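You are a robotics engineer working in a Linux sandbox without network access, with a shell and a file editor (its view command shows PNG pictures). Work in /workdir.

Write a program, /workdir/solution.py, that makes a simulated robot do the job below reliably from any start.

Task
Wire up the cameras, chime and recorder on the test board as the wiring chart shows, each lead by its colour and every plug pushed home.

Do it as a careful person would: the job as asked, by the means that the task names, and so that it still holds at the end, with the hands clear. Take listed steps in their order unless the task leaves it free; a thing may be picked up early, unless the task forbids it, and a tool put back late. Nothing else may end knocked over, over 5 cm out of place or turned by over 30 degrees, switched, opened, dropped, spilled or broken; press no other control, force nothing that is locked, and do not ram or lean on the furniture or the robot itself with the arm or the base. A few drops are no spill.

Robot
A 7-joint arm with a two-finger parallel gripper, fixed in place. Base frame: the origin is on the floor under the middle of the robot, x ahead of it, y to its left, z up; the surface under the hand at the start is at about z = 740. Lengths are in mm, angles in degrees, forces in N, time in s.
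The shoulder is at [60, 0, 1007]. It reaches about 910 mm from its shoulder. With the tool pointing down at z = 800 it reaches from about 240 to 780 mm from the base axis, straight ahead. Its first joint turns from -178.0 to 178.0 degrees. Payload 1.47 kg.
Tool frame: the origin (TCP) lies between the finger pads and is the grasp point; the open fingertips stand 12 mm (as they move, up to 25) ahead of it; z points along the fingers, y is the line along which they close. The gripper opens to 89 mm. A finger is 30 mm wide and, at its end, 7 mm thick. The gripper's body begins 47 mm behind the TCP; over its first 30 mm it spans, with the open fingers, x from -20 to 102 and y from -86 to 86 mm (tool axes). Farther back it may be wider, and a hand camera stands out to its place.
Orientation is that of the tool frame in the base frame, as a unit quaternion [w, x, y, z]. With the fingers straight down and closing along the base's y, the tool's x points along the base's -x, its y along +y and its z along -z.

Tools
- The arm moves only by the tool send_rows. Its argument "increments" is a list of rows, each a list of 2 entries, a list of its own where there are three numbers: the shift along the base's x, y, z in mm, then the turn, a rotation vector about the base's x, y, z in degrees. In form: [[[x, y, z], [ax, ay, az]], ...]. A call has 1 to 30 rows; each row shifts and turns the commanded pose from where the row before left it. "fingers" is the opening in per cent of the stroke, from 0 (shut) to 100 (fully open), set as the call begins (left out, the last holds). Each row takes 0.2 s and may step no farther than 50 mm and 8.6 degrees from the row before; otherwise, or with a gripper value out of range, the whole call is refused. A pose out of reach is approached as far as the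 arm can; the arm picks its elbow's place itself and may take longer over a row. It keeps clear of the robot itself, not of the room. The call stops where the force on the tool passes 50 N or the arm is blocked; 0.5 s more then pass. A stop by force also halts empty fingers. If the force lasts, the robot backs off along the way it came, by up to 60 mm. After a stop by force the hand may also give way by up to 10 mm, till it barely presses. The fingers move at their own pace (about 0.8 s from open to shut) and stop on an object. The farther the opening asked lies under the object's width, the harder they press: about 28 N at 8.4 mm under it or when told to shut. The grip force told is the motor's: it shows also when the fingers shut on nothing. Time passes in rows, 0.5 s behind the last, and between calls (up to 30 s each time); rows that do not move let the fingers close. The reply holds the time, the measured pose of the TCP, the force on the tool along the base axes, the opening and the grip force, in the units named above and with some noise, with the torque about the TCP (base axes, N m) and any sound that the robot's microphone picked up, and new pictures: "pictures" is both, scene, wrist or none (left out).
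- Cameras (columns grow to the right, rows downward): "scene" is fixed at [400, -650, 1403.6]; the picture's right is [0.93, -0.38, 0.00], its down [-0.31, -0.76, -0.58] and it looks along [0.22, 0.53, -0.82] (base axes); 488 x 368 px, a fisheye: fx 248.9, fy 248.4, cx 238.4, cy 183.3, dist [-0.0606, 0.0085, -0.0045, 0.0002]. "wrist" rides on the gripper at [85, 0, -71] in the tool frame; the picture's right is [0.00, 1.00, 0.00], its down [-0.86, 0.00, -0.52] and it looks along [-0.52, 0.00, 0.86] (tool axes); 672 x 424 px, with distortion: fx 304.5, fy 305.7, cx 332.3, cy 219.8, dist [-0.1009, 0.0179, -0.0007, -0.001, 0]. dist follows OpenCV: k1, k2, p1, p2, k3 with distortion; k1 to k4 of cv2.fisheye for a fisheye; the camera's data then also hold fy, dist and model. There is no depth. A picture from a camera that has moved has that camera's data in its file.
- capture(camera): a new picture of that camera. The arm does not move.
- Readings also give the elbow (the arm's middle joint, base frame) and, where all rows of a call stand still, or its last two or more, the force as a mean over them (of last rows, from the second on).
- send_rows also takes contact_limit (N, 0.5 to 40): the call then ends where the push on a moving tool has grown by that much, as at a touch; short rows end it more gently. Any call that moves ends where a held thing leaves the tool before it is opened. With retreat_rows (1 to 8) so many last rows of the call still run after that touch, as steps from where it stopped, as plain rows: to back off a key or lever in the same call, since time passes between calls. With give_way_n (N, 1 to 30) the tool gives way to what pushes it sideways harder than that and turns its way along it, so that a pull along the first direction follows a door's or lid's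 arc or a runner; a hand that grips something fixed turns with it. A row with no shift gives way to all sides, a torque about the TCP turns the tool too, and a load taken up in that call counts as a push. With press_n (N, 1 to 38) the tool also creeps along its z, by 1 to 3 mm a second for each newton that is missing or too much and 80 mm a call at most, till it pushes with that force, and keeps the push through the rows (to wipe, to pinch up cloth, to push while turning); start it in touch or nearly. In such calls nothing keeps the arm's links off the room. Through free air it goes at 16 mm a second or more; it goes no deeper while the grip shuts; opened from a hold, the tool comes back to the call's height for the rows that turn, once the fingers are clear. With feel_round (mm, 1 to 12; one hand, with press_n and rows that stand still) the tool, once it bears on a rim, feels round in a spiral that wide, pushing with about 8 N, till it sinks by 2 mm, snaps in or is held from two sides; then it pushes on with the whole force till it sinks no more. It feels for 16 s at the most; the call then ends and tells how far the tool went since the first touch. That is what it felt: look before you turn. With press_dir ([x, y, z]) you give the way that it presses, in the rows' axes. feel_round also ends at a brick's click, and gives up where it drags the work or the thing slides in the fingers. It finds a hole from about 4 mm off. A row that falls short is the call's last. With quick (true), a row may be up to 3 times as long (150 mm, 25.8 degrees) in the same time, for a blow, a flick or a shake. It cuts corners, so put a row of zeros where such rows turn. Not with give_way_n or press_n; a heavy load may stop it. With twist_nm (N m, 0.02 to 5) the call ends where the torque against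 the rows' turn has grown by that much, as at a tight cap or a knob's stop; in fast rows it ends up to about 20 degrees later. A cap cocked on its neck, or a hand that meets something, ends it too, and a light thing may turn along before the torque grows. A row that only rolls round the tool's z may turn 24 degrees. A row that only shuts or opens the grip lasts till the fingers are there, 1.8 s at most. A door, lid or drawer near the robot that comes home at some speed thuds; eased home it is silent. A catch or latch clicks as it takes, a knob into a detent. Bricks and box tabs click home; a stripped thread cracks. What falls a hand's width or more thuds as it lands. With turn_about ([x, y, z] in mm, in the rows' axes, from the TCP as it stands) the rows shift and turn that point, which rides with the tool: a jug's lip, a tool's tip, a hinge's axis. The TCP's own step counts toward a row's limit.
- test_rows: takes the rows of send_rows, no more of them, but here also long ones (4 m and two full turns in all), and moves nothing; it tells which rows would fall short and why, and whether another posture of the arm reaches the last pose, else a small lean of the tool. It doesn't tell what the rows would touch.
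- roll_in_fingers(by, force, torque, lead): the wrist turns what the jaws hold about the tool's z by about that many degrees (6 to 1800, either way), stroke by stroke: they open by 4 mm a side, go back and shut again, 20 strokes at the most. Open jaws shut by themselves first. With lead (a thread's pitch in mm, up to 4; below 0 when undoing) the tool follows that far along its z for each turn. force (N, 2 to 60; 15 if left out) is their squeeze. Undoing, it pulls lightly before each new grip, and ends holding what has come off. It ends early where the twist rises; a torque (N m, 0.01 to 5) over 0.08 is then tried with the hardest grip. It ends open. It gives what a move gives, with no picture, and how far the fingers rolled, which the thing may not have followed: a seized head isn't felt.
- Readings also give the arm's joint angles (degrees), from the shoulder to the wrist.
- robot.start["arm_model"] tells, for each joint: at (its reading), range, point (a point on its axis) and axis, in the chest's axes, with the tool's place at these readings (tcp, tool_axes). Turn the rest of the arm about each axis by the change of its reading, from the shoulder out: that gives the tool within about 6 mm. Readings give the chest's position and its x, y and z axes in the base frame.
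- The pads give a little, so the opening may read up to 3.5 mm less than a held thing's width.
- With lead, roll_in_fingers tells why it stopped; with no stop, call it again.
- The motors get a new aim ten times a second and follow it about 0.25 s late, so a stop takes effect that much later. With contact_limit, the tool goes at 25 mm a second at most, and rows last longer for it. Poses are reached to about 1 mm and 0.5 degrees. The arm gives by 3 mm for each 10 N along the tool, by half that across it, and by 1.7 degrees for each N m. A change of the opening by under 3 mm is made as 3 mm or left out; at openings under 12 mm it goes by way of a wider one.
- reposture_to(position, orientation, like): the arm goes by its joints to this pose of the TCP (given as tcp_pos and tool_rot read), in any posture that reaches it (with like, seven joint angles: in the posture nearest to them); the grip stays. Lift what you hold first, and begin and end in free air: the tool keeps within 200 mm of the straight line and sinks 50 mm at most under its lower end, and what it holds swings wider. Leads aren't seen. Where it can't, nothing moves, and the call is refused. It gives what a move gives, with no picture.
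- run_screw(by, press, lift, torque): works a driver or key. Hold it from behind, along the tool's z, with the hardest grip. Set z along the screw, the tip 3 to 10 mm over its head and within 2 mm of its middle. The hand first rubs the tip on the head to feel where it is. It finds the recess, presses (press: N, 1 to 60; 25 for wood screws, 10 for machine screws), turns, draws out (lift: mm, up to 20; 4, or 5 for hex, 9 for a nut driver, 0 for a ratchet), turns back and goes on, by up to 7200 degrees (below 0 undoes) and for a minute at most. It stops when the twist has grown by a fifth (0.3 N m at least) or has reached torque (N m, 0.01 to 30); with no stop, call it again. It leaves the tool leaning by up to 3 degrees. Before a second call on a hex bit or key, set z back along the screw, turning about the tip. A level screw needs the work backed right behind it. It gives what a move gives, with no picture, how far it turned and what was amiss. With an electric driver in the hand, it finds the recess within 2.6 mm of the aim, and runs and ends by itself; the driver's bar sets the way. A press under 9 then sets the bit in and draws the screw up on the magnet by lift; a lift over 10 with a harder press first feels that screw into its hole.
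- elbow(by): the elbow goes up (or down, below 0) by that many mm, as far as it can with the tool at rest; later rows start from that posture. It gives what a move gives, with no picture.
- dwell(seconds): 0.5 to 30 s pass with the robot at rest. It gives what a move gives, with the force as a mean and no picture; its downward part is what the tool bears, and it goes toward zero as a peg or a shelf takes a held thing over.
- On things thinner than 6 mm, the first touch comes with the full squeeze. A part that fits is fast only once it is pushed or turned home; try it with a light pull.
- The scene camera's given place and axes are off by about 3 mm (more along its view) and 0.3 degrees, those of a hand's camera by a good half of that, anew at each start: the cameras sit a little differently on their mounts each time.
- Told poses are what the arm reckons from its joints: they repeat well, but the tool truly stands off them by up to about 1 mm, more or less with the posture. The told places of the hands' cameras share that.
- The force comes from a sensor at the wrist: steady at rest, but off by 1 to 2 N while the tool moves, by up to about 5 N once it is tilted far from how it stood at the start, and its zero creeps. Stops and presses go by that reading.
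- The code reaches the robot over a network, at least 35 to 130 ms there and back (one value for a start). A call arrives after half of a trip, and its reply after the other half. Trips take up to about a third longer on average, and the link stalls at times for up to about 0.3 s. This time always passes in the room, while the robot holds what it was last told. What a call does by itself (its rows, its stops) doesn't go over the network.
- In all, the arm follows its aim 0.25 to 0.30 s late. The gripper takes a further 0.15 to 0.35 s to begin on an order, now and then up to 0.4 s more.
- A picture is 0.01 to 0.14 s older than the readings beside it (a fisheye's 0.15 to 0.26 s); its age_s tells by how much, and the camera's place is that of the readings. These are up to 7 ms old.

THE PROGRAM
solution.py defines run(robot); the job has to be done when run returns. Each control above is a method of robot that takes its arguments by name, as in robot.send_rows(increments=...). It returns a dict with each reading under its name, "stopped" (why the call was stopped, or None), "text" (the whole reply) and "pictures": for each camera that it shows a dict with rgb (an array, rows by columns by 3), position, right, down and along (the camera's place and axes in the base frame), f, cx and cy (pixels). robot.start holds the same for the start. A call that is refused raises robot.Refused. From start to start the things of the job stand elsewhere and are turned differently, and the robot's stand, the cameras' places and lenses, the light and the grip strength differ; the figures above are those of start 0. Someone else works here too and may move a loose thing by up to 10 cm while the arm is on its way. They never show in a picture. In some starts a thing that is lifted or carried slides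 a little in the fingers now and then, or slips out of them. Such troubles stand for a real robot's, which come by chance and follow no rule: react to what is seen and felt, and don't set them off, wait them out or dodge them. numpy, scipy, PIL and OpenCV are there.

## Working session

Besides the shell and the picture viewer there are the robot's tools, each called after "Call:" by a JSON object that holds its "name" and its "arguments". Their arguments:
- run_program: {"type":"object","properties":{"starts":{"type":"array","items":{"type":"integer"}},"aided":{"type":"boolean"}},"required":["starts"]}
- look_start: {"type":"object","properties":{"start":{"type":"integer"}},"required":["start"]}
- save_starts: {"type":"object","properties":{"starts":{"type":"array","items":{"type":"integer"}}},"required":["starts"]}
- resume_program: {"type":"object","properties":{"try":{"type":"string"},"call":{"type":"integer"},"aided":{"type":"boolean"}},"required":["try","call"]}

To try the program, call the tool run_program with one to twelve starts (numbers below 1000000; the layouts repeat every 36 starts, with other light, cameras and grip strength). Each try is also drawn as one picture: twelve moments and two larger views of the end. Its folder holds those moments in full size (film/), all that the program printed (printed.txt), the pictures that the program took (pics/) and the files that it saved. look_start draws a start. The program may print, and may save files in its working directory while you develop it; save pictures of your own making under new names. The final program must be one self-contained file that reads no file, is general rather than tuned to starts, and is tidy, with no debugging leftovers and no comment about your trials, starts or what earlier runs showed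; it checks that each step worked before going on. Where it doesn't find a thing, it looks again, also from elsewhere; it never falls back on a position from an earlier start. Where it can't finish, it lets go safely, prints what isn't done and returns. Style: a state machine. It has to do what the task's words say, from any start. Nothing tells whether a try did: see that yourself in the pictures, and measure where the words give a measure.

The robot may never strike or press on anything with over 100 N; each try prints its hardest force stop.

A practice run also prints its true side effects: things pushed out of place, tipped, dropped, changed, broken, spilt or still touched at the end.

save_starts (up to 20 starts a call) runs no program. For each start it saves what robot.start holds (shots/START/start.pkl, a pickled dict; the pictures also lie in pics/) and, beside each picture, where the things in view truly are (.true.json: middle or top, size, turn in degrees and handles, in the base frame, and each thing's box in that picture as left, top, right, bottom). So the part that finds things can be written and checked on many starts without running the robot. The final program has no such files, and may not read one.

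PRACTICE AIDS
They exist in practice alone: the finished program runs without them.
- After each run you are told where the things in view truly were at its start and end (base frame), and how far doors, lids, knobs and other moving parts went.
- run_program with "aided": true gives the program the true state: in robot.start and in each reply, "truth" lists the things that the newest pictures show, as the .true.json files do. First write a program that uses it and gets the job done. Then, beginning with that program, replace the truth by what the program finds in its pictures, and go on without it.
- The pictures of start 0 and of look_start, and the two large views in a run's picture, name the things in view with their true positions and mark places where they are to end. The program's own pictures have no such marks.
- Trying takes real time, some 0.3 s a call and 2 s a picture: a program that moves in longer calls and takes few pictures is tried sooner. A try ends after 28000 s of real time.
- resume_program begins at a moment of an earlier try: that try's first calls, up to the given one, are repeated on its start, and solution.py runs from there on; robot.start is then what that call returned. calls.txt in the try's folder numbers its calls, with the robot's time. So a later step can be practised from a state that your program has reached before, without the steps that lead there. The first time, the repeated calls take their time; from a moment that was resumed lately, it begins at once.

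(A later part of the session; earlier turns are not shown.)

View /workdir/tmp/a.png

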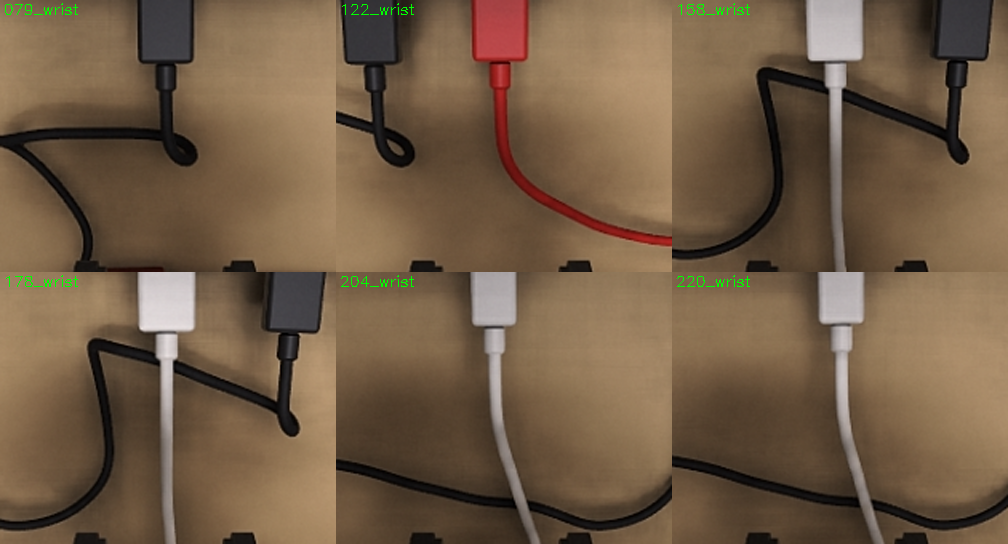

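```bash
cd /workdir && ls src && wc -l src/*.py && cat src/g_job.py
```

```text
a_head.py
b_view.py
c_board.py
d_chart.py
dev.py
e_plugs.py
f_arm.py
g_job.py
h_run.py
x2.py
xr.py
   84 src/a_head.py
   64 src/b_view.py
  148 src/c_board.py
   30 src/d_chart.py
   56 src/dev.py
  132 src/e_plugs.py
  156 src/f_arm.py
  502 src/g_job.py
    2 src/h_run.py
   15 src/x2.py
   11 src/xr.py
 1200 total
# ---------------------------------------------------------------- the job

class State(Enum):
    FIND_BOARD = auto()
    BRACE = auto()
    READ_CHART = auto()
    SURVEY = auto()
    SEARCH = auto()
    HOVER = auto()
    GRASP = auto()
    NUDGE = auto()
    INSERT = auto()
    CHECK = auto()
    RESEAT = auto()
    LAY_DOWN = auto()
    RESIGHT = auto()
    RECOVER = auto()
    INSPECT = auto()
    FINISH = auto()
    DONE = auto()


MOST_VISITS = {State.FIND_BOARD: 6, State.INSPECT: 5, State.RECOVER: 24}     # without a further plug home
MOST_GRASPS = 6                          # for one socket, in one round
MOST_SWEEPS = 3                          # for one lead, since it was last taken
MOST_HOVERS = 6                          # for one lead, since it was last taken or swept for
PUSHES = ((10, 0), (16, 0), (20, 0), (23, 0), (23, 4), (23, -4))     # N, and degrees of rocking
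HARD_PUSHES = ((26, 0), (23, 8), (23, -8))
SLIGHT = (SMALL, ROUND)                  # these turn in the fingers under a hard push or in a shallow hold
GIVE = 0.3                               # mm that the hand gives way for each N from the side
CABLE = 4.6                              # fingertips this high pass over a cable on the board
HOME_GAP = 1.8                           # a plug that stands out farther than this is not home
REST = ([0, -140, 260], (90, TILT))      # clear of everything

Hold = namedtuple("Hold", "tilt behind above")      # the fingertips, from the front and underside of a plug's body


def hold_at(tilt):
    """The pads end just short of the body's front, and their rear corners touch the board."""
    return Hold(tilt, 2.5 + PAD * np.cos(np.radians(tilt)), PAD * np.sin(np.radians(tilt)))


def least_tilt(place, heading):
    """The tilt that keeps the camera off the devices with the fingers down on the board at this place."""
    u, v = (place[:2] + grid(np.array([65.0, 0.0]), *np.eye(2), 40, 45, 5) @ about_z(heading)[:2, :2].T).T
    return 19 if ((v > -5) & ((u < CHARGER[0] - 25) | (u > RECORDER[1] + 15))).any() else 3


class Job:
    """Each state is the method of its name, which returns the next state."""

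    def __init__(self, robot):
        self.robot, self.arm = robot, Arm(robot)
        self.board = self.arm.board
        self.surveyed = False                # the sockets' places are known
        self.confirmed = False               # and were looked at after the last grasp
        self.wiring = None                   # the lead's colour for each socket
        self.wired = set()                   # sockets whose plug is home
        self.snapped = set()                 # sockets whose plug was heard to go home
        self.loose = {colour: [] for colour in INKS}     # plugs last seen lying on the board
        self.grasps, self.reseats = Counter(), Counter()     # by socket
        self.sweeps, self.hovers = Counter(), Counter()      # by colour
        self.second_round = False
        self.colour = self.plug = self.scan = None       # the lead in work, its plug, the look at that
        self.socket = self.hold = self.gap = None
        self.gripping = False

    def run(self):
        state, visits, most_wired = State.FIND_BOARD, Counter(), 0
        while state is not State.DONE:
            if len(self.wired) > most_wired:
                visits, most_wired = Counter(), len(self.wired)
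            visits[state] += 1
            if visits[state] > MOST_VISITS.get(state, np.inf):
                state = State.FINISH
            try:
                state = getattr(self, state.name.lower())()
            except (Blocked, self.robot.Refused) as trouble:
                print(f"Stopped in {state.name}: {trouble}")
                state = State.DONE if state is State.FINISH else State.RECOVER
        if self.empty():
            print("Not done: no plug is home in", ", ".join(SOCKETS[index].name for index in self.empty()))
        else:
            print("All ten plugs are home.")

    def empty(self):
        return [index for index in range(len(SOCKETS)) if index not in self.wired]

    def nearest_empty(self, u):
        return min((SOCKETS[index].u for index in self.empty()), key=lambda place: abs(place - u))

    def wanted(self, colour):
        """The sockets that still wait for a plug of this lead."""
        return [index for index in self.empty() if self.wiring[index] == colour and self.grasps[index] < MOST_GRASPS]

    def holding(self):
        return self.gripping and self.arm.width > 6.0

    def holding_squarely(self):
        return self.gripping and abs(self.arm.width - SOCKETS[self.socket].kind.width) < 1.6

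    def let_go(self):
        self.gripping = False
        self.arm.fingers(OPEN)

    def go_to_rest(self):
        arm = self.arm
        arm.move((np.append(arm.tip[:2], max(arm.tip[2], 90)), arm.angles), REST)

    def mind_elbow(self):
        """The elbow drifts as the hand goes to and fro: set it right before it hampers the work."""
        if self.arm.wound_up():
            self.go_to_rest()
            with suppress(self.robot.Refused):
                self.arm.unwind()

    # ------------------------------------------------------------ the board and the chart

    def look_over(self):
        """Look at the board from above its middle and take its pose from that."""
        found = find_board(self.arm.move(under_camera([0, -70], 90, 31, 350), look=True))
        if found:
            self.board.place(*found)
        return bool(found)

    def find_board(self):
        """Look down from high up, where the board was or the camera points, and then to both sides."""
        arm, board = self.arm, self.board
        self.surveyed = False
        bearing = azimuth(board.origin if board.origin[:2].any() else arm.view().aim(BOARD_Z))
        for turn in (0, 35, -35, 18, -18, 65, -65):
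            place = board.from_base(470 * way(bearing + turn) + (BOARD_Z + 380) * UP)
            found = find_board(arm.move((place, (bearing + turn - board.yaw, 36)), look=True, fingers=0))
            if found:
                board.place(*found)
                if self.look_over():
                    return State.BRACE
        return State.FINISH

    def brace(self):
        """The board lies loose and would slide under a plug's push: ease it back till it bears
        on the chart's stand, at its middle and toward both ends."""
        arm, board, angles = self.arm, self.board, (90, TILT)
        self.mind_elbow()
        for push, near in enumerate((-30, 230, -200)):
            u = self.nearest_empty(near)
            arm.move(([u, -45, 70], angles), ([u, -35, 20], angles), step=25, fingers=0)
            arm.slide(120 * INWARD, 4.01, contact_limit=22)
            for force in (16, 24, 30):
                arm.press(force, PAD, [STILL] * 4)
            face = arm.tip[1] + PAD
            arm.move((arm.tip - 30 * INWARD, angles), (arm.tip + [0, -45, 55], angles))
            if push == 0:
                board.origin = board.to_base(face * INWARD)
        return State.READ_CHART if self.look_over() else State.FIND_BOARD

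    def read_chart(self):
        for stop in (([30, -130, 260], (180, 28, -38)), ([60, -150, 250], (180, 28, -38)),
                     ([10, -170, 280], (180, 31, -40))):
            if self.wiring is None:
                self.wiring = read_chart(self.arm.move(stop, look=True, fingers=0), self.board)
        return State.SURVEY if self.wiring else State.FIND_BOARD

    def feel_floor(self, u):
        """Touch the board's top close before the devices, while no lead hangs there yet."""
        arm, angles = self.arm, (90, TILT)
        if self.hold is None:
            arm.move(([u, -45, 70], angles), ([u, -45, 14], angles), step=25, fingers=OPEN)
            if not arm.slide(-22 * UP, 2, contact_limit=3):
                self.board.felt.append(self.board.origin[2] + arm.tip[2] - hold_at(TILT).above)
            arm.move(([u, -60, 70], angles))

    def survey(self):
        """Sight the sockets' holes from both sides, which also tells how the camera sits."""
        views = []
        self.mind_elbow()
        self.arm.move(([-205, -120, 150], (90, TILT)))
        for heading, stands in ((0, (-205, 35, 245)), (180, (235, 20, -225))):
            self.feel_floor(stands[0])
            views += [self.arm.move(([u, -120, 70], (heading, TILT)), look=True, fingers=OPEN) for u in stands]
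        self.surveyed = self.confirmed = self.board.adjust(views, self.empty())
        self.loose = {colour: [] for colour in INKS}
        return State.SEARCH if self.surveyed else State.FIND_BOARD

    def resight(self):
        """After a mishap, make sure that the sockets are still where they were."""
        u, misses = self.nearest_empty(self.arm.tip[0]), []
        self.mind_elbow()
        for shift, heading in ((60, 180), (-60, 0)):
            view = self.arm.move(([np.clip(u + shift, -270, 290), -120, 70], (heading, TILT)), look=True, fingers=OPEN)
            misses += [miss for miss in self.board.misses(view, self.empty()) if miss < np.inf]
        self.confirmed = bool(misses) and np.median(misses) < 2.0
        return State.SEARCH if self.confirmed else State.FIND_BOARD

    # ------------------------------------------------------------ finding a plug

    def note_plugs(self, view, colours):
        """Bring the list of loose plugs up to date with a picture; after each vain sweep a poorer
        likeness will do."""
        scan, camera = Scan(view, self.board, 5.0), self.board.from_base(view.place)
        seats = [self.board.socket(index) - 13 * INWARD for index in self.wired]
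        taken = [(camera + (seat - camera) * (camera[2] - 5.0) / (camera[2] - seat[2]))[:2] for seat in seats]
        for colour in colours:
            found = [plug for plug in scan.plugs(colour, {SOCKETS[index].kind for index in self.wanted(colour)})
                     if plug.score > 0.76 - 0.03 * self.sweeps[colour] and scan.shows(plug)
                     and all(np.linalg.norm(plug.middle - place) > 18 for place in taken)]
            self.loose[colour] = found + [plug for plug in self.loose[colour] if not scan.shows(plug)]
        return scan

    def forget(self, plug):
        self.loose[self.colour] = [other for other in self.loose[self.colour] if other is not plug]

    def sweep(self, colours, attempt):
        """Look along the whole board for the plugs of these leads, from other places at each attempt."""
        stops = [(-330, 180), (-200, 180), (-70, 180), (100, 0), (230, 0), (345, 0)]
        shift, v = ((0, -125), (35, -85), (70, -150))[attempt]
        for u, heading in stops if self.arm.tip[0] < 0 else stops[::-1]:
            stop = under_camera([u - np.sign(u) * shift, v], heading, TILT, 170 - shift)
            self.note_plugs(self.arm.move(stop, look=True), colours)

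    def choose(self, colours):
        """The plug to take next.  A lead is finished before another is begun, the power leads come
        first, and plugs near the devices go before those that their cables would come to lie on."""
        plugs = [(colour, plug) for colour in colours for plug in self.loose[colour]]
        return max(plugs, key=lambda pair: (pair[1] is self.plug, pair[0] == self.colour, pair[1].score > 0.78,
                                            pair[1].kind is not NETWORK, pair[1].middle[1]))

    def search(self):
        """Pick the next plug; look for a lead first if none of its plugs is known."""
        self.mind_elbow()
        if self.hovers[self.colour] >= MOST_HOVERS:
            self.loose[self.colour], self.hovers[self.colour] = [], 0
        colours = [colour for colour in INKS
                   if self.wanted(colour) and (self.loose[colour] or self.sweeps[colour] < MOST_SWEEPS)]
        unseen = [colour for colour in colours if not self.loose[colour]]
        if not colours:
            return State.INSPECT
        if unseen:
            self.sweep(colours, max(self.sweeps[colour] for colour in unseen))
            self.sweeps.update(unseen)
            return State.SEARCH
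        self.colour, self.plug = self.choose(colours)
        return State.HOVER

    def hover(self):
        """Look at the plug from right above it; the holes in the picture show if the board stayed."""
        guess = self.plug
        self.hovers[self.colour] += 1
        tip, angles = under_camera(np.minimum(guess.middle, [np.inf, -25]), np.clip(guess.heading, 0, 180), TILT, 60)
        tip[1] = min(tip[1], -55)
        view = self.arm.move((tip, angles), look=True, fingers=OPEN)
        if not self.confirmed and min(self.board.misses(view, self.empty()), default=0) > 3.0:
            return State.RESIGHT
        self.forget(guess)
        self.scan = self.note_plugs(view, [self.colour])
        for plug in self.loose[self.colour]:
            sockets = [index for index in self.wanted(self.colour) if SOCKETS[index].kind is plug.kind]
            if sockets and np.linalg.norm(plug.middle - guess.middle) < 14 and self.scan.shows(plug):
                self.forget(plug)
                self.plug, self.socket = plug, sockets[0]
                return State.GRASP
        return State.SEARCH

    # ------------------------------------------------------------ taking a plug

    def seat(self, hold):
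        """Where the fingertips are when the plug that they hold is home."""
        u, v, _ = self.board.socket(self.socket)
        height = self.board.floor() + SOCKET_Z - SOCKETS[self.socket].kind.height / 2
        return np.array([u, v - hold.behind, height + hold.above])

    def tip_at(self, plug, hold):
        """Where the fingertips are when they hold a plug that lies on the board."""
        middle = np.append(plug.middle, self.board.floor() + hold.above)
        return middle + (plug.kind.body / 2 - hold.behind) * way(plug.heading)

    def best_hold(self, least, plug=None, socket=True):
        """The most upright hold, which has the most of the pads on the plug, that the arm can bring
        to a lying plug and to the socket."""
        for tilt in range(max(least, SOCKETS[self.socket].tilt if socket else 0), 23):
            hold, stops = hold_at(tilt), []
            if plug:
                stops.append((self.tip_at(plug, hold) + 70 * UP, (plug.heading, tilt)))
            if socket:
                stops.append((self.seat(hold) + 10 * INWARD, (90, tilt)))
            if self.arm.reaches(*stops):
                break
        return hold

    def rise(self):
        self.arm.move((np.append(self.arm.tip[:2], 50), self.arm.angles), step=25)

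    def grasp(self):
        """Set the fingers down on the board beside the plug, so that its height in them is known.
        Where a cable lies there they stay above it, and a plug that is ill held is only moved."""
        arm, board, plug = self.arm, self.board, self.plug
        self.grasps[self.socket] += 1
        self.sweeps[self.colour] = self.hovers[self.colour] = 0
        self.confirmed = False
        least = least_tilt(plug.middle, plug.heading)
        hold = self.best_hold(least, plug)
        crowded = self.scan.crowded(plug)
        needs_depth = plug.kind in SLIGHT or hold.tilt > TILT
        if crowded and needs_depth:
            hold = self.best_hold(least, plug, socket=False)
        tip, angles = self.tip_at(plug, hold), (plug.heading, hold.tilt)
        arm.move((np.append(tip[:2], 55), angles))
        arm.move((tip + 15 * UP, angles), step=5, contact_limit=6)
        touched = not arm.slide((CABLE - 15 if crowded else -27) * UP, 2, contact_limit=3)
        high = arm.tip[2] - tip[2]
        if high > CABLE + 2:
            self.rise()
            return State.NUDGE
        if touched and abs(high) < 1.9:
            board.felt.append(board.origin[2] + arm.tip[2] - hold.above)
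        elif high > 0:
            if touched:
                arm.slide(1.0 * UP, 1)
            hold = hold._replace(above=arm.tip[2] - board.floor())
        self.hold, self.gripping = hold, True
        arm.fingers(0)
        if self.holding():
            clear = arm.tip + min(0.0, -50 - plug.middle[1]) * INWARD        # of plugs that stand out above
            arm.move((clear + 5 * UP, angles), (clear + 45 * UP, angles), step=15)
        if not self.holding():
            return State.RECOVER
        return State.INSERT if self.holding_squarely() and not (high > 1.9 and needs_depth) else State.LAY_DOWN

    def nudge(self):
        """Push a plug back by its nose, out from beside whatever keeps the fingers off the board."""
        arm, plug = self.arm, self.plug
        ahead = way(plug.heading)
        front = np.append(plug.middle, self.board.floor() + 8) + (plug.kind.body / 2 + plug.kind.nose + PAD + 6) * ahead
        angles = (plug.heading, max(least_tilt(front, plug.heading), TILT))
        self.loose[self.colour].append(plug)
        if front[1] < -30 and arm.reaches((front + 50 * UP, angles)):
            arm.move((front + 45 * UP, angles), (front + 15 * UP, angles), step=25, fingers=0)
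            if arm.slide(-15 * UP, 2, contact_limit=3):
                arm.slide(-45 * ahead, 4, contact_limit=5)
            self.rise()
        return State.SEARCH

    def lay_down(self):
        """Put the held plug on a clear patch of the board, to take it anew."""
        arm = self.arm
        self.plug = self.plug._replace(middle=self.scan.clear_spot(self.plug))
        tip, angles = self.tip_at(self.plug, self.hold), (self.plug.heading, self.hold.tilt)
        arm.move((tip + 42 * UP, angles), (tip + 22 * UP, angles), step=20)
        arm.slide(-30 * UP, 2, contact_limit=3)
        self.let_go()
        self.rise()
        self.loose[self.colour].append(self.plug)
        return State.RESIGHT

    # ------------------------------------------------------------ plugging in

    def push(self, feel):
        """Press the plug into its socket, harder step by step and then rocking it, and each time give
        way to what pushed it aside or tipped it.  Tells whether it snapped home."""
        arm, kind = self.arm, SOCKETS[self.socket].kind
        ahead, home, unloaded = self.hold.behind + kind.nose, self.seat(self.hold)[1], arm.force

        def press(force, rock):
            shift = np.clip(GIVE * (arm.force - unloaded) * [1, 0, 1], -2.5, 2.5)
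            turn = (self.hold.tilt + rock - arm.angles[1]) * RIGHT
            count = max(2, int(np.linalg.norm(turn) / 3))
            arm.press(force, ahead, [(shift / count, turn / count)] * count + [STILL] * 3)

        arm.heard = ""
        if feel:
            arm.press(20, ahead, [STILL] * 3, feel_round=4)
        rock = 0
        for force, next_rock in PUSHES + (() if kind in SLIGHT else HARD_PUSHES):
            missed = force > 16 and arm.tip[1] < home - kind.nose + 1.0
            slipped = arm.tip[1] > home + 2.5 or not self.holding_squarely()
            if "snap" in arm.heard or missed or slipped:
                break
            rock = next_rock
            press(force, rock)
        press(1, rock)
        press(1, rock)
        if "snap" in arm.heard:
            self.snapped.add(self.socket)
        return self.socket in self.snapped

    def insert(self):
        """Aim the plug at its socket; if it doesn't go home, draw back and feel for the hole."""
        arm, seat, angles = self.arm, self.seat(self.hold), (90, self.hold.tilt)
        before = seat - (SOCKETS[self.socket].kind.nose + 3) * INWARD
        arm.move(([seat[0], -100, seat[2] + 10], angles), step=25)
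        for feel in (False, True):
            if not self.holding_squarely():
                break
            arm.move((before - 9 * INWARD, angles), (before, angles), step=5, contact_limit=8)
            if self.push(feel):
                self.let_go()
                return State.CHECK
            slipped = arm.tip[1] > seat[1]
            arm.slide((before[1] - 12 - arm.tip[1]) * INWARD, 5)
            if slipped:
                break
        return State.RECOVER

    def standing_out(self, view, index):
        """How far the plug in a socket stands out from home, or None if none is seen in it."""
        kind = SOCKETS[index].kind
        home = self.board.socket(index)[:2] - [0, kind.body / 2]
        plug = Scan(view, self.board, SOCKET_Z).fit(self.wiring[index], kind, home, 90)
        aside, gap = home - plug.middle
        return gap if plug.score > 0.62 and abs(aside) < 4 and abs(plug.heading - 90) < 8 and gap < kind.nose else None

    def hole_open(self):
        """Whether the socket's hole shows from before it."""
        u = SOCKETS[self.socket].u
        side = np.sign(u)
        view = self.arm.move(([u - 60 * side, -120, 70], (90 - 90 * side, TILT)), look=True)
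        return min(self.board.misses(view, [self.socket]), default=0) < np.inf

    def check(self):
        """With the hand off the plug, see from above that it sits against the device.  One that
        doesn't show there is home if it snapped and still fills the hole."""
        arm, u = self.arm, SOCKETS[self.socket].u
        if arm.tip[2] < 55:
            arm.move((arm.tip + [0, -5, 40], arm.angles))
        for shift in (0, -15, 15):
            self.gap = self.standing_out(arm.move(under_camera([u + shift, -22], 90, TILT, 75), look=True), self.socket)
            if self.gap is not None:
                break
        if self.gap is None:
            home = self.socket in self.snapped and not self.hole_open()
        else:
            home = self.gap < HOME_GAP
        if home:
            self.wired.add(self.socket)
            return State.SEARCH
        self.wired.discard(self.socket)
        self.snapped.discard(self.socket)
        return State.RESEAT if self.gap is not None and self.reseats[self.socket] < 3 else State.RESIGHT

    def reseat(self):
        """Take hold of a plug that stands out of its socket and push it in."""
        arm = self.arm
        self.reseats[self.socket] += 1
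        self.hold = self.best_hold(3)
        tip, angles = self.seat(self.hold) - self.gap * INWARD, (90, self.hold.tilt)
        arm.move((tip + 35 * UP, angles), fingers=OPEN)
        arm.move((tip, angles), step=5, contact_limit=4)
        arm.fingers(0)
        self.gripping = True
        self.push(feel=False)
        self.let_go()
        return State.CHECK

    def recover(self):
        """Draw back from whatever stopped the hand."""
        arm = self.arm
        if not self.holding():
            self.let_go()
        if arm.tip[1] > -50 and 15 < arm.tip[2] < 130:
            arm.slide(-25 * INWARD, 8)
        if arm.tip[2] < 60:
            arm.slide((61 - arm.tip[2]) * UP, 10)
        if self.holding():
            return State.LAY_DOWN
        if self.socket in self.snapped - self.wired:
            return State.CHECK
        if not self.empty():
            return State.INSPECT
        return State.RESIGHT if self.surveyed else State.FIND_BOARD

    # ------------------------------------------------------------ the end

    def inspect(self):
        """Look along the sockets once more, as later work may have tugged at a lead; then give the
        leads that were left a second round."""
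        stands = np.array([278, 120, -50, -255])
        for stand in stands:
            view = self.arm.move(under_camera([stand, -22], 90, TILT, 75), look=True)
            for index in sorted(self.wired):
                if stands[np.abs(stands - SOCKETS[index].u).argmin()] == stand:
                    gap = self.standing_out(view, index)
                    if gap is None or gap > HOME_GAP:
                        self.socket = index
                        return State.CHECK
        if self.second_round or not self.empty():
            return State.FINISH
        self.second_round = True
        self.grasps.clear()
        self.sweeps.clear()
        return State.FIND_BOARD

    def finish(self):
        """Leave nothing in the fingers and take the hand well clear."""
        if self.holding():
            with suppress(Blocked):
                self.lay_down()
        self.let_go()
        if self.arm.tip[2] < 250:
            self.go_to_rest()
        return State.DONE
```

```bash
cd /workdir && cat src/a_head.py src/f_arm.py
```

```text
"""Wire up the test board: five coloured leads, ten plugs, as the wiring chart shows.

Board frame (mm): origin on the board's top, under the line of the sockets; u runs along that
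line to the right, v into the sockets, z up.  The hand's attitude is given as a heading (where
the tool's x, and so a held plug's tip, points; 90 = into the sockets), a tilt and a roll.
"""
from collections import Counter, namedtuple
from contextlib import suppress
from enum import Enum, auto

import cv2
import numpy as np
from scipy.optimize import least_squares, minimize
from scipy.signal import find_peaks
from scipy.spatial.transform import Rotation

# ---------------------------------------------------------------- the parts

Kind = namedtuple("Kind", "name width height nose body boot nose_width")
USB = Kind("USB", 16.0, 9.0, 9.0, 26.0, 8.0, 12.0)
SMALL = Kind("small USB", 13.0, 8.0, 6.5, 24.0, 8.0, 8.0)
ROUND = Kind("round", 11.0, 11.0, 9.5, 26.5, 8.0, 5.5)
NETWORK = Kind("network", 14.0, 12.0, 13.0, 24.0, 8.0, 11.5)

Socket = namedtuple("Socket", "name u kind hole tilt")      # tilt: lifts the camera over the device
SOCKETS = (
    Socket("peephole camera", -308.8, SMALL, (9.5, 4.0), 5),
    Socket("chime", -203.8, SMALL, (9.5, 4.0), 5),
    Socket("charger A", -103.8, USB, (13.0, 5.6), 3),
    Socket("charger B", -66.8, USB, (13.0, 5.6), 3),
    Socket("charger C", -29.9, USB, (13.0, 5.6), 3),
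    Socket("recorder DC", 51.0, ROUND, (6.5, 6.5), 3),
    Socket("recorder CAM A", 99.0, NETWORK, (12.6, 9.0), 3),
    Socket("recorder CAM B", 143.05, NETWORK, (12.6, 9.0), 3),
    Socket("turret camera", 233.0, NETWORK, (12.6, 9.0), 12),
    Socket("bullet camera", 323.1, NETWORK, (12.6, 9.0), 12),
)
SOCKET_Z = 38.05
BOARD_Z = 748.0                          # rough height of the board's top in the base frame
BOX_Z = 62.0                             # top of the charger and the recorder
CHARGER = (-127.5, -6.0, 0.0, 80.0)      # u from, u to, v from, v to
RECORDER = (27.5, 167.0, 0.0, 80.0)

FINGERTIP = 25.0                         # from the TCP to the edge of the nearly shut fingers
PAD = 15.0                               # half a finger's width
OPEN = 31                                # per cent: clears any plug, and fits between two
TILT = 12.0                              # for looking and pushing
CAMERA = np.array([85.0, 0.0, -71.0 - FINGERTIP])   # from the fingertips, tool axes
RIGHT, INWARD, UP = np.eye(3)
STILL = (np.zeros(3), np.zeros(3))


def about_z(degrees):
    return Rotation.from_euler("z", degrees, degrees=True).as_matrix()


def way(heading):
    return about_z(heading)[:, 0]


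def azimuth(point):
    return np.degrees(np.arctan2(point[1], point[0]))


def attitude(heading, tilt, roll=0.0):
    """The tool's axes: fingers down, tipped toward the heading by tilt, rolled about it."""
    lean = Rotation.from_euler("ZXY", [heading, roll, -tilt], degrees=True).as_matrix()
    return lean @ np.diag([1.0, -1.0, -1.0])


def nearest_turn(angle, reference):
    return reference + (angle - reference + 180.0) % 360.0 - 180.0


def peak(scores):
    """The highest score, its (column, row) to a fraction of a cell, and whether it is inside."""
    _, top, _, (i, j) = cv2.minMaxLoc(scores)
    if not (0 < i < scores.shape[1] - 1 and 0 < j < scores.shape[0] - 1):
        return top, np.array([i, j], float), False
    offsets = [(a - c) / (2 * min(a - 2 * b + c, -1e-9))
               for a, b, c in (scores[j, i - 1:i + 2], scores[j - 1:j + 2, i])]
    return top, np.array([i, j]) + offsets, True


# ---------------------------------------------------------------- the arm

class Blocked(Exception):
    """A move through what should be free air was stopped, or fell short."""


class Arm:
    """Moves the edge of the fingertips in the board's frame and keeps the last reply.

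    Rows add to the commanded pose, and the arm settles a little off that pose each time, so
    moves start from a running estimate of the commanded pose and not from a single reading.
    """

    def __init__(self, robot):
        self.robot, self.reply = robot, robot.start
        self.board = Board([0.0, 0.0, BOARD_Z], 0.0)
        self.heard = ""
        self.settle()

    def settle(self):
        """Take the last reading as the commanded pose."""
        self.aim, self.aim_turn = self.measured()
        self.readings = 1

    def measured(self):
        w, x, y, z = self.reply["tool_rot"]
        return np.array(self.reply["tcp_pos"], float), Rotation.from_quat([x, y, z, w])

    def in_board(self, tcp, turn):
        """The fingertips' place and the angles; the joints tell the heading's whole turn."""
        axes = self.board.axes.T @ turn.as_matrix()
        heading, roll, pitch = Rotation.from_matrix(axes @ attitude(0, 0)).as_euler("ZXY", degrees=True)
        joints = self.reply["joint angles"]
        wound = joints[0] + joints[2] - joints[4] - joints[6] - self.board.yaw
        return (self.board.from_base(tcp) + FINGERTIP * axes[:, 2],
                np.array([nearest_turn(heading, wound), -pitch, roll]))

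    @property
    def tip(self):
        return self.in_board(*self.measured())[0]

    @property
    def angles(self):
        return self.in_board(*self.measured())[1]

    @property
    def width(self):
        return self.reply["gripper_width"]

    @property
    def force(self):
        return self.board.axes.T @ self.reply["wrist_force"]

    @property
    def short(self):
        return "out of reach" in self.reply["text"]

    def increments(self, rows):
        return [[(self.board.axes @ part).tolist() for part in row] for row in rows]

    def send(self, rows, look=False, **options):
        """Run rows of (shift, turn); tells whether they ran to their end."""
        for key in ("press_dir", "turn_about"):
            if key in options:
                options[key] = (self.board.axes @ options[key]).tolist()
        if look:
            options["pictures"] = "wrist"
        increments = self.increments(rows)
        self.reply = self.robot.send_rows(increments=increments, **options)
        self.heard += self.reply["text"].partition("heard")[2].split("\n")[0]
        for shift, turn in increments:
            self.aim = self.aim + shift
            self.aim_turn = Rotation.from_rotvec(turn, degrees=True) * self.aim_turn
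        tcp, turn = self.measured()
        astray = self.reply["stopped"] or self.short or "press_n" in options or np.linalg.norm(tcp - self.aim) > 4.0
        self.readings = 1 if astray else min(self.readings + 1, 8)
        self.aim = self.aim + (tcp - self.aim) / self.readings
        self.aim_turn = Rotation.from_rotvec((turn * self.aim_turn.inv()).as_rotvec() / self.readings) * self.aim_turn
        return not self.reply["stopped"]

    def path(self, stops, step, turn_step=7.5):
        """Rows that lead through the stops, each a place of the fingertips and its angles."""
        tip, angles = self.in_board(self.aim, self.aim_turn)
        rows, axes = [], attitude(*angles)
        tcp = tip - FINGERTIP * axes[:, 2]
        for goal, goal_angles in stops:
            shift = np.asarray(goal, float) - tip
            turn = np.append(goal_angles, 0.0)[:3] - angles
            count = 1 + int(max(np.linalg.norm(shift) / step, np.linalg.norm(turn) / turn_step))
            for _ in range(count):
                tip, angles = tip + shift / count, angles + turn / count
                new_axes = attitude(*angles)
                new_tcp = tip - FINGERTIP * new_axes[:, 2]
                rows.append((new_tcp - tcp, Rotation.from_matrix(new_axes @ axes.T).as_rotvec(degrees=True)))
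                tcp, axes = new_tcp, new_axes
        return rows

    def move(self, *stops, step=40.0, look=False, **options):
        """Go through the stops in free air; with look, take a picture at the last, or as near it as may be."""
        rows = self.path(stops, step) + [STILL] * look
        for first in range(0, len(rows), 30):
            if not self.send(rows[first:first + 30], look=look and first + 30 >= len(rows), **options):
                raise Blocked(self.reply["stopped"])
            if self.short:
                break
        if look:
            return self.view()
        if self.short and np.linalg.norm(self.tip - stops[-1][0]) > 3.0:
            raise Blocked("out of reach")
        return None

    def slide(self, shift, step, **options):
        """A straight move without a turn; tells whether it ran to its end."""
        count = int(np.ceil(np.linalg.norm(shift) / step))
        return self.send([(np.asarray(shift, float) / count, np.zeros(3))] * count, **options)

    def press(self, force, ahead, rows, **options):
        """Press toward the devices; the rows move the point that lies so far ahead of the fingertips."""
        point = FINGERTIP * attitude(*self.angles)[:, 2] + ahead * INWARD
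        self.send(rows, press_n=force, press_dir=INWARD, turn_about=point, **options)

    def fingers(self, opening):
        self.send([STILL] * 2, fingers=opening)

    def reaches(self, *stops):
        rows = self.increments(self.path(stops, 1e3, turn_step=30))
        return "would fall short" not in self.robot.test_rows(increments=rows)["text"]

    def wound_up(self):
        """Whether the elbow has drifted so far aside that a joint may soon meet its end."""
        joints = self.reply["joint angles"]
        return abs(joints[2]) > 50 or abs(joints[4]) > 75

    def unwind(self):
        """Keep the tool's pose, with the heading away from the robot, and bring the elbow back on top."""
        tcp = self.reply["tcp_pos"]
        self.reply = self.robot.reposture_to(position=tcp, orientation=self.reply["tool_rot"],
                                             like=[float(azimuth(tcp)), 0, 0, 110, 0, 50, 0])
        self.settle()

    def view(self):
        """The picture of the last reply, or a new one."""
        pictures = self.reply.get("pictures") or {}
        if "wrist" not in pictures:
            pictures = self.robot.capture(camera="wrist")["pictures"]
        view = View(pictures["wrist"])
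        view.correct(self.board.mount)
        return view


def under_camera(spot, heading, tilt, height):
    """The stop that has the fingertips at this height and the camera right over the spot."""
    tip = np.append(np.asarray(spot)[:2] - (attitude(heading, tilt) @ CAMERA)[:2], height)
    return tip, (heading, tilt)
```

```bash
cd /workdir && cat src/b_view.py src/c_board.py src/d_chart.py
```

```text
# ---------------------------------------------------------------- pictures

class View:
    """A picture of the hand camera, with the camera's place in the base frame."""

    def __init__(self, picture):
        self.rgb = np.asarray(picture["rgb"])[..., :3].astype(np.float32)
        self.told_place = np.array(picture["position"], float)
        self.told_axes = np.array([picture["right"], picture["down"], picture["along"]], float).T
        self.lens = (picture["f"], picture["fy"], picture["cx"], picture["cy"], *picture["dist"][:4])
        self.correct(np.zeros(6))

    def correct(self, mount):
        """Allow for how the camera sits on its mount: a shift and a turn in its own axes."""
        self.place = self.told_place + self.told_axes @ mount[:3]
        self.axes = self.told_axes @ Rotation.from_rotvec(mount[3:], degrees=True).as_matrix()

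    def slopes(self, points):
        q = (points - self.place) @ self.axes
        depth = np.maximum(q[..., 2], 1.0)
        return q[..., 0] / depth, q[..., 1] / depth

    def project(self, points):
        fx, fy, cx, cy, k1, k2, p1, p2 = self.lens
        x, y = self.slopes(points)
        r2 = np.minimum(x * x + y * y, 4.0)
        gain = 1 + k1 * r2 + k2 * r2 * r2
        return np.stack([fx * (x * gain + 2 * p1 * x * y + p2 * (r2 + 2 * x * x)) + cx,
                         fy * (y * gain + p1 * (r2 + 2 * y * y) + 2 * p2 * x * y) + cy], -1)

    def sample(self, points):
        """The colours at a grid of points, and which of them are in view, clear of the fingers."""
        pixels = self.project(points).astype(np.float32)
        rows, columns = self.rgb.shape[:2]
        x, y = self.slopes(points)
        fingers = (y > 0.08) & (np.abs(x) < np.maximum(0.24, 1.2 * y)) | (y > 0.62)
        seen = ((pixels >= 0) & (pixels <= [columns - 1, rows - 1])).all(-1) & ~fingers
        colours = cv2.remap(self.rgb, pixels, None, cv2.INTER_CUBIC, borderMode=cv2.BORDER_REPLICATE)
        return np.clip(colours, 0, 255), seen

    def aim(self, z):
        """Where the middle of the picture meets a level plane."""
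        return self.place + self.axes[:, 2] * (z - self.place[2]) / self.axes[2, 2]


def grid(middle, across, down, half_across, half_down, step):
    """Points of a plane about its middle, as rows and columns."""
    n, m = int(round(half_across / step)), int(round(half_down / step))
    a, b = np.meshgrid(np.arange(-n, n + 1) * step, np.arange(-m, m + 1) * step)
    return middle + a[..., None] * across + b[..., None] * down


def disc(size):
    return cv2.getStructuringElement(cv2.MORPH_ELLIPSE, (size, size))


def ramp(values, low, high):
    return np.clip((values - low) / (high - low), 0.0, 1.0)


def blueness(colours):
    return np.log((colours[..., 2] + 10) / (colours[..., 0] + 10))


# ---------------------------------------------------------------- the board

class Board:
    """Where the board and its sockets are, and how the hand camera sits, from all sightings."""

    def __init__(self, origin, yaw):
        self.mount = np.zeros(6)
        self.felt = []                       # heights at which the fingers touched the board's top
        self.braced_yaw = None               # known once the board has been surveyed against the stand
        self.place(origin, yaw)

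    def place(self, origin, yaw):
        """Start afresh from a rough pose."""
        self.origin, self.yaw = np.array(origin, float), float(yaw)
        self.origin[2] += self.floor()
        self.offsets = np.zeros((len(SOCKETS), 3))

    @property
    def axes(self):
        return about_z(self.yaw)

    def to_base(self, points):
        return self.origin + np.asarray(points, float) @ self.axes.T

    def from_base(self, points):
        return (np.asarray(points, float) - self.origin) @ self.axes

    def socket(self, index):
        return self.offsets[index] + [SOCKETS[index].u, 0.0, SOCKET_Z]

    def floor(self):
        """The height of the board's top as lately felt: the arm's own error goes with its posture."""
        return np.median(self.felt[-5:]) - self.origin[2] if self.felt else 0.0

    def faces(self, view, index):
        """Whether a picture shows the place of a socket, and not too aslant."""
        middle = self.to_base(self.socket(index))
        across, inward, up = self.axes.T
        ray = middle - view.place
        near = 0.35 * np.linalg.norm(ray) < ray @ inward and np.linalg.norm(ray) < 330
        return near and view.sample(grid(middle, across, up, 9, 7, 1.0))[1].all()

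    def find_hole(self, view, index):
        """The middle of a socket's hole near where it should be, or None."""
        step, rim, reach = 0.25, 2.5, 12.0
        width, height = SOCKETS[index].hole
        middle = self.to_base(self.socket(index))
        across, _, up = self.axes.T
        plan = grid(np.zeros(2), *np.eye(2), width / 2 + rim, height / 2 + rim, step)
        if SOCKETS[index].kind is ROUND:
            outside = np.linalg.norm(plan, axis=-1) - width / 2
        else:
            outside = (np.abs(plan) - [width / 2, height / 2]).max(-1)
        face, _ = view.sample(grid(middle, across, up, width / 2 + rim + reach, height / 2 + rim + reach, step))
        scores = cv2.matchTemplate(face.mean(-1), np.tanh(outside / 0.7).astype(np.float32), cv2.TM_CCOEFF_NORMED)
        score, cell, inside = peak(scores)
        if score < 0.83 or not inside:
            return None
        du, dz = (cell - (np.array(scores.shape[::-1]) - 1) / 2) * step
        return middle + du * across + dz * up

    def misses(self, view, sockets):
        """How far from its place the hole lies, for each of these sockets that a picture faces."""
        holes = {index: self.find_hole(view, index) for index in sockets if self.faces(view, index)}
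        return [np.inf if hole is None else np.linalg.norm(self.from_base(hole) - self.socket(index))
                for index, hole in holes.items()]

    def adjust(self, views, sockets):
        """Fit the board's pose, its sockets and the camera's mount to the holes in these pictures;
        tells whether that went well."""
        sightings = []
        for view in views:
            holes = {index: self.find_hole(view, index) for index in sockets if self.faces(view, index)}
            pixels = {index: view.project(hole) for index, hole in holes.items() if hole is not None}
            if pixels:
                sightings.append((view, list(pixels), np.array(list(pixels.values()))))
        if len({index for _, indices, _ in sightings for index in indices}) <= len(sockets) / 2:
            return False
        first = self.braced_yaw is None
        expected = np.concatenate([self.origin + self.floor() * UP, [self.yaw if first else self.braced_yaw],
                                   self.mount, self.offsets.ravel()])
        yaw_and_mount = np.array([0.7, 1.5, 1.5, 3.0, 0.2, 0.2, 0.2]) * (1.0 if first else 0.2)
        spread = np.concatenate([[8, 8, 0.2 if self.felt else 1.5], yaw_and_mount, np.full(self.offsets.size, 0.35)])

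        def errors(x):
            self.origin, self.yaw, self.mount, self.offsets = x[:3], x[3], x[4:10], x[10:].reshape(-1, 3)
            holes = self.to_base([self.socket(index) for index in range(len(SOCKETS))])
            for view in views:
                view.correct(self.mount)
            return np.concatenate([view.project(holes[indices]) - pixels for view, indices, pixels in sightings])

        best = least_squares(lambda x: np.concatenate([errors(x).ravel() / 0.4, (x - expected) / spread]), expected,
                             loss="soft_l1", f_scale=2.0, x_scale="jac", max_nfev=30).x
        good = np.median(np.linalg.norm(errors(best), axis=1)) < 1.0
        if good:
            self.braced_yaw = self.yaw
        else:
            errors(expected)
        return good


def guess_board(view):
    """The best match for the charger's white and the recorder's pale blue top on the wood, as
    (score, origin, yaw)."""
    step, own = 4.0, np.array([20.0, 10.0, BOX_Z])
    u, v = np.moveaxis(grid(own[:2], *np.eye(2), 168, 88, step), -1, 0)
    model = sum(blue * ((u > u0) & (u < u1) & (v > v0) & (v < v1))
                for blue, (u0, u1, v0, v1) in ((1.0, CHARGER), (1.5, RECORDER))).astype(np.float32)
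    middle, guesses = view.aim(BOARD_Z + BOX_Z), []
    for yaw in azimuth(middle) - 90 + np.arange(-72, 73, 4):
        points = grid(middle, way(yaw), way(yaw + 90), 640, 560, step)
        colours, seen = view.sample(points)
        blue = np.clip(blueness(cv2.medianBlur(colours, 3)), -0.5, 0.35)
        blue[~seen | (colours.max(-1) < 60)] = np.median(blue[seen])
        _, score, _, (i, j) = cv2.minMaxLoc(cv2.matchTemplate(blue, model, cv2.TM_CCOEFF_NORMED))
        guesses.append((score, points[j + model.shape[0] // 2, i + model.shape[1] // 2] - about_z(yaw) @ own, yaw))
    return max(guesses, key=lambda guess: guess[0])


def find_board(view):
    """The board's origin and yaw, by the outlines of those two tops, or None."""
    score, origin, yaw = guess_board(view)
    rim, outward = [], []
    for u0, u1, v0, v1 in (RECORDER, CHARGER):
        corners = np.array([[u0, v0], [u1, v0], [u1, v1], [u0, v1], [u0, v0]])
        for a, b in zip(corners, corners[1:]):
            rim.append(np.linspace(a, b, 22)[1:-1])
            outward.append([np.array([b[1] - a[1], a[0] - b[0]]) / np.linalg.norm(b - a)])
    rim, outward = np.array(rim), np.array(outward)

    def steps(pose, gap):
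        """How much the colour changes across each of the eight edges."""
        sides = []
        for shift in (-gap, gap):
            flat = (rim + shift * outward) @ about_z(pose[2])[:2, :2].T + pose[:2]
            sides.append(np.log(view.sample(np.dstack([flat, np.full(flat.shape[:2], BOARD_Z + BOX_Z)]))[0] + 10))
        return np.minimum(np.linalg.norm(sides[0] - sides[1], axis=-1), 0.6).mean(1)

    pose = np.array([origin[0], origin[1], yaw])
    for gap in (5.0, 2.5):
        simplex = pose + np.vstack([np.zeros(3), np.diag([gap, gap, gap / 3])])
        pose = minimize(lambda p: -steps(p, gap).sum(), pose, method="Nelder-Mead",
                        options={"initial_simplex": simplex, "xatol": 0.1, "fatol": 1e-3}).x
    if score < 0.72 or np.sort(steps(pose, 3.0))[2:].mean() < 0.12:
        return None
    return np.array([pose[0], pose[1], BOARD_Z]), pose[2]


# ---------------------------------------------------------------- the chart

CHART_LEAN = 16.0
CHART_MIDDLE = np.array([0.0, 152.0, 237.0])     # of its diagram, with the board against its stand
INKS = {"black": (0.15, 0.15, 0.17), "white": (0.8, 0.8, 0.8), "red": (0.78, 0.2, 0.2),
        "blue": (0.2, 0.38, 0.8), "yellow": (0.88, 0.78, 0.3)}      # as shares of the paper's colour


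def read_chart(view, board):
    """The colour of the lead for each socket, or None.

    The diagram has a row of black terminals, in the order of the sockets; a line in the lead's
    colour leaves each of them downward.
    """
    down = -np.array([0.0, np.sin(np.radians(CHART_LEAN)), np.cos(np.radians(CHART_LEAN))])
    colours, _ = view.sample(board.to_base(grid(CHART_MIDDLE, RIGHT, down, 250, 70, 1.0)))
    shares = (colours + 1) / (cv2.blur(cv2.dilate(cv2.blur(colours, (5, 5)), disc(25)), (25, 25)) + 1)
    light = shares.max(-1)
    beside, above = cv2.blur(light, (3, 9)), cv2.blur(light, (9, 3))
    around = np.min([np.roll(beside, 10, 1), np.roll(beside, -10, 1), np.roll(above, 9, 0)], axis=0)
    terminal = cv2.dilate(around - cv2.blur(light, (9, 9)), np.ones((5, 1)))[:-25]
    rows = [(row, find_peaks(line, height=0.3, distance=12)[0]) for row, line in enumerate(terminal)]
    row, columns = max(rows, key=lambda found: terminal[found].sum())
    if len(columns) != len(SOCKETS):
        return None
    lines = [shares[row + 17:row + 22, column - 1:column + 2].mean((0, 1)) for column in columns]
    wiring = [min(INKS, key=lambda colour: np.linalg.norm(line - INKS[colour])) for line in lines]
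    return wiring if all(wiring.count(colour) == 2 for colour in INKS) else None
```

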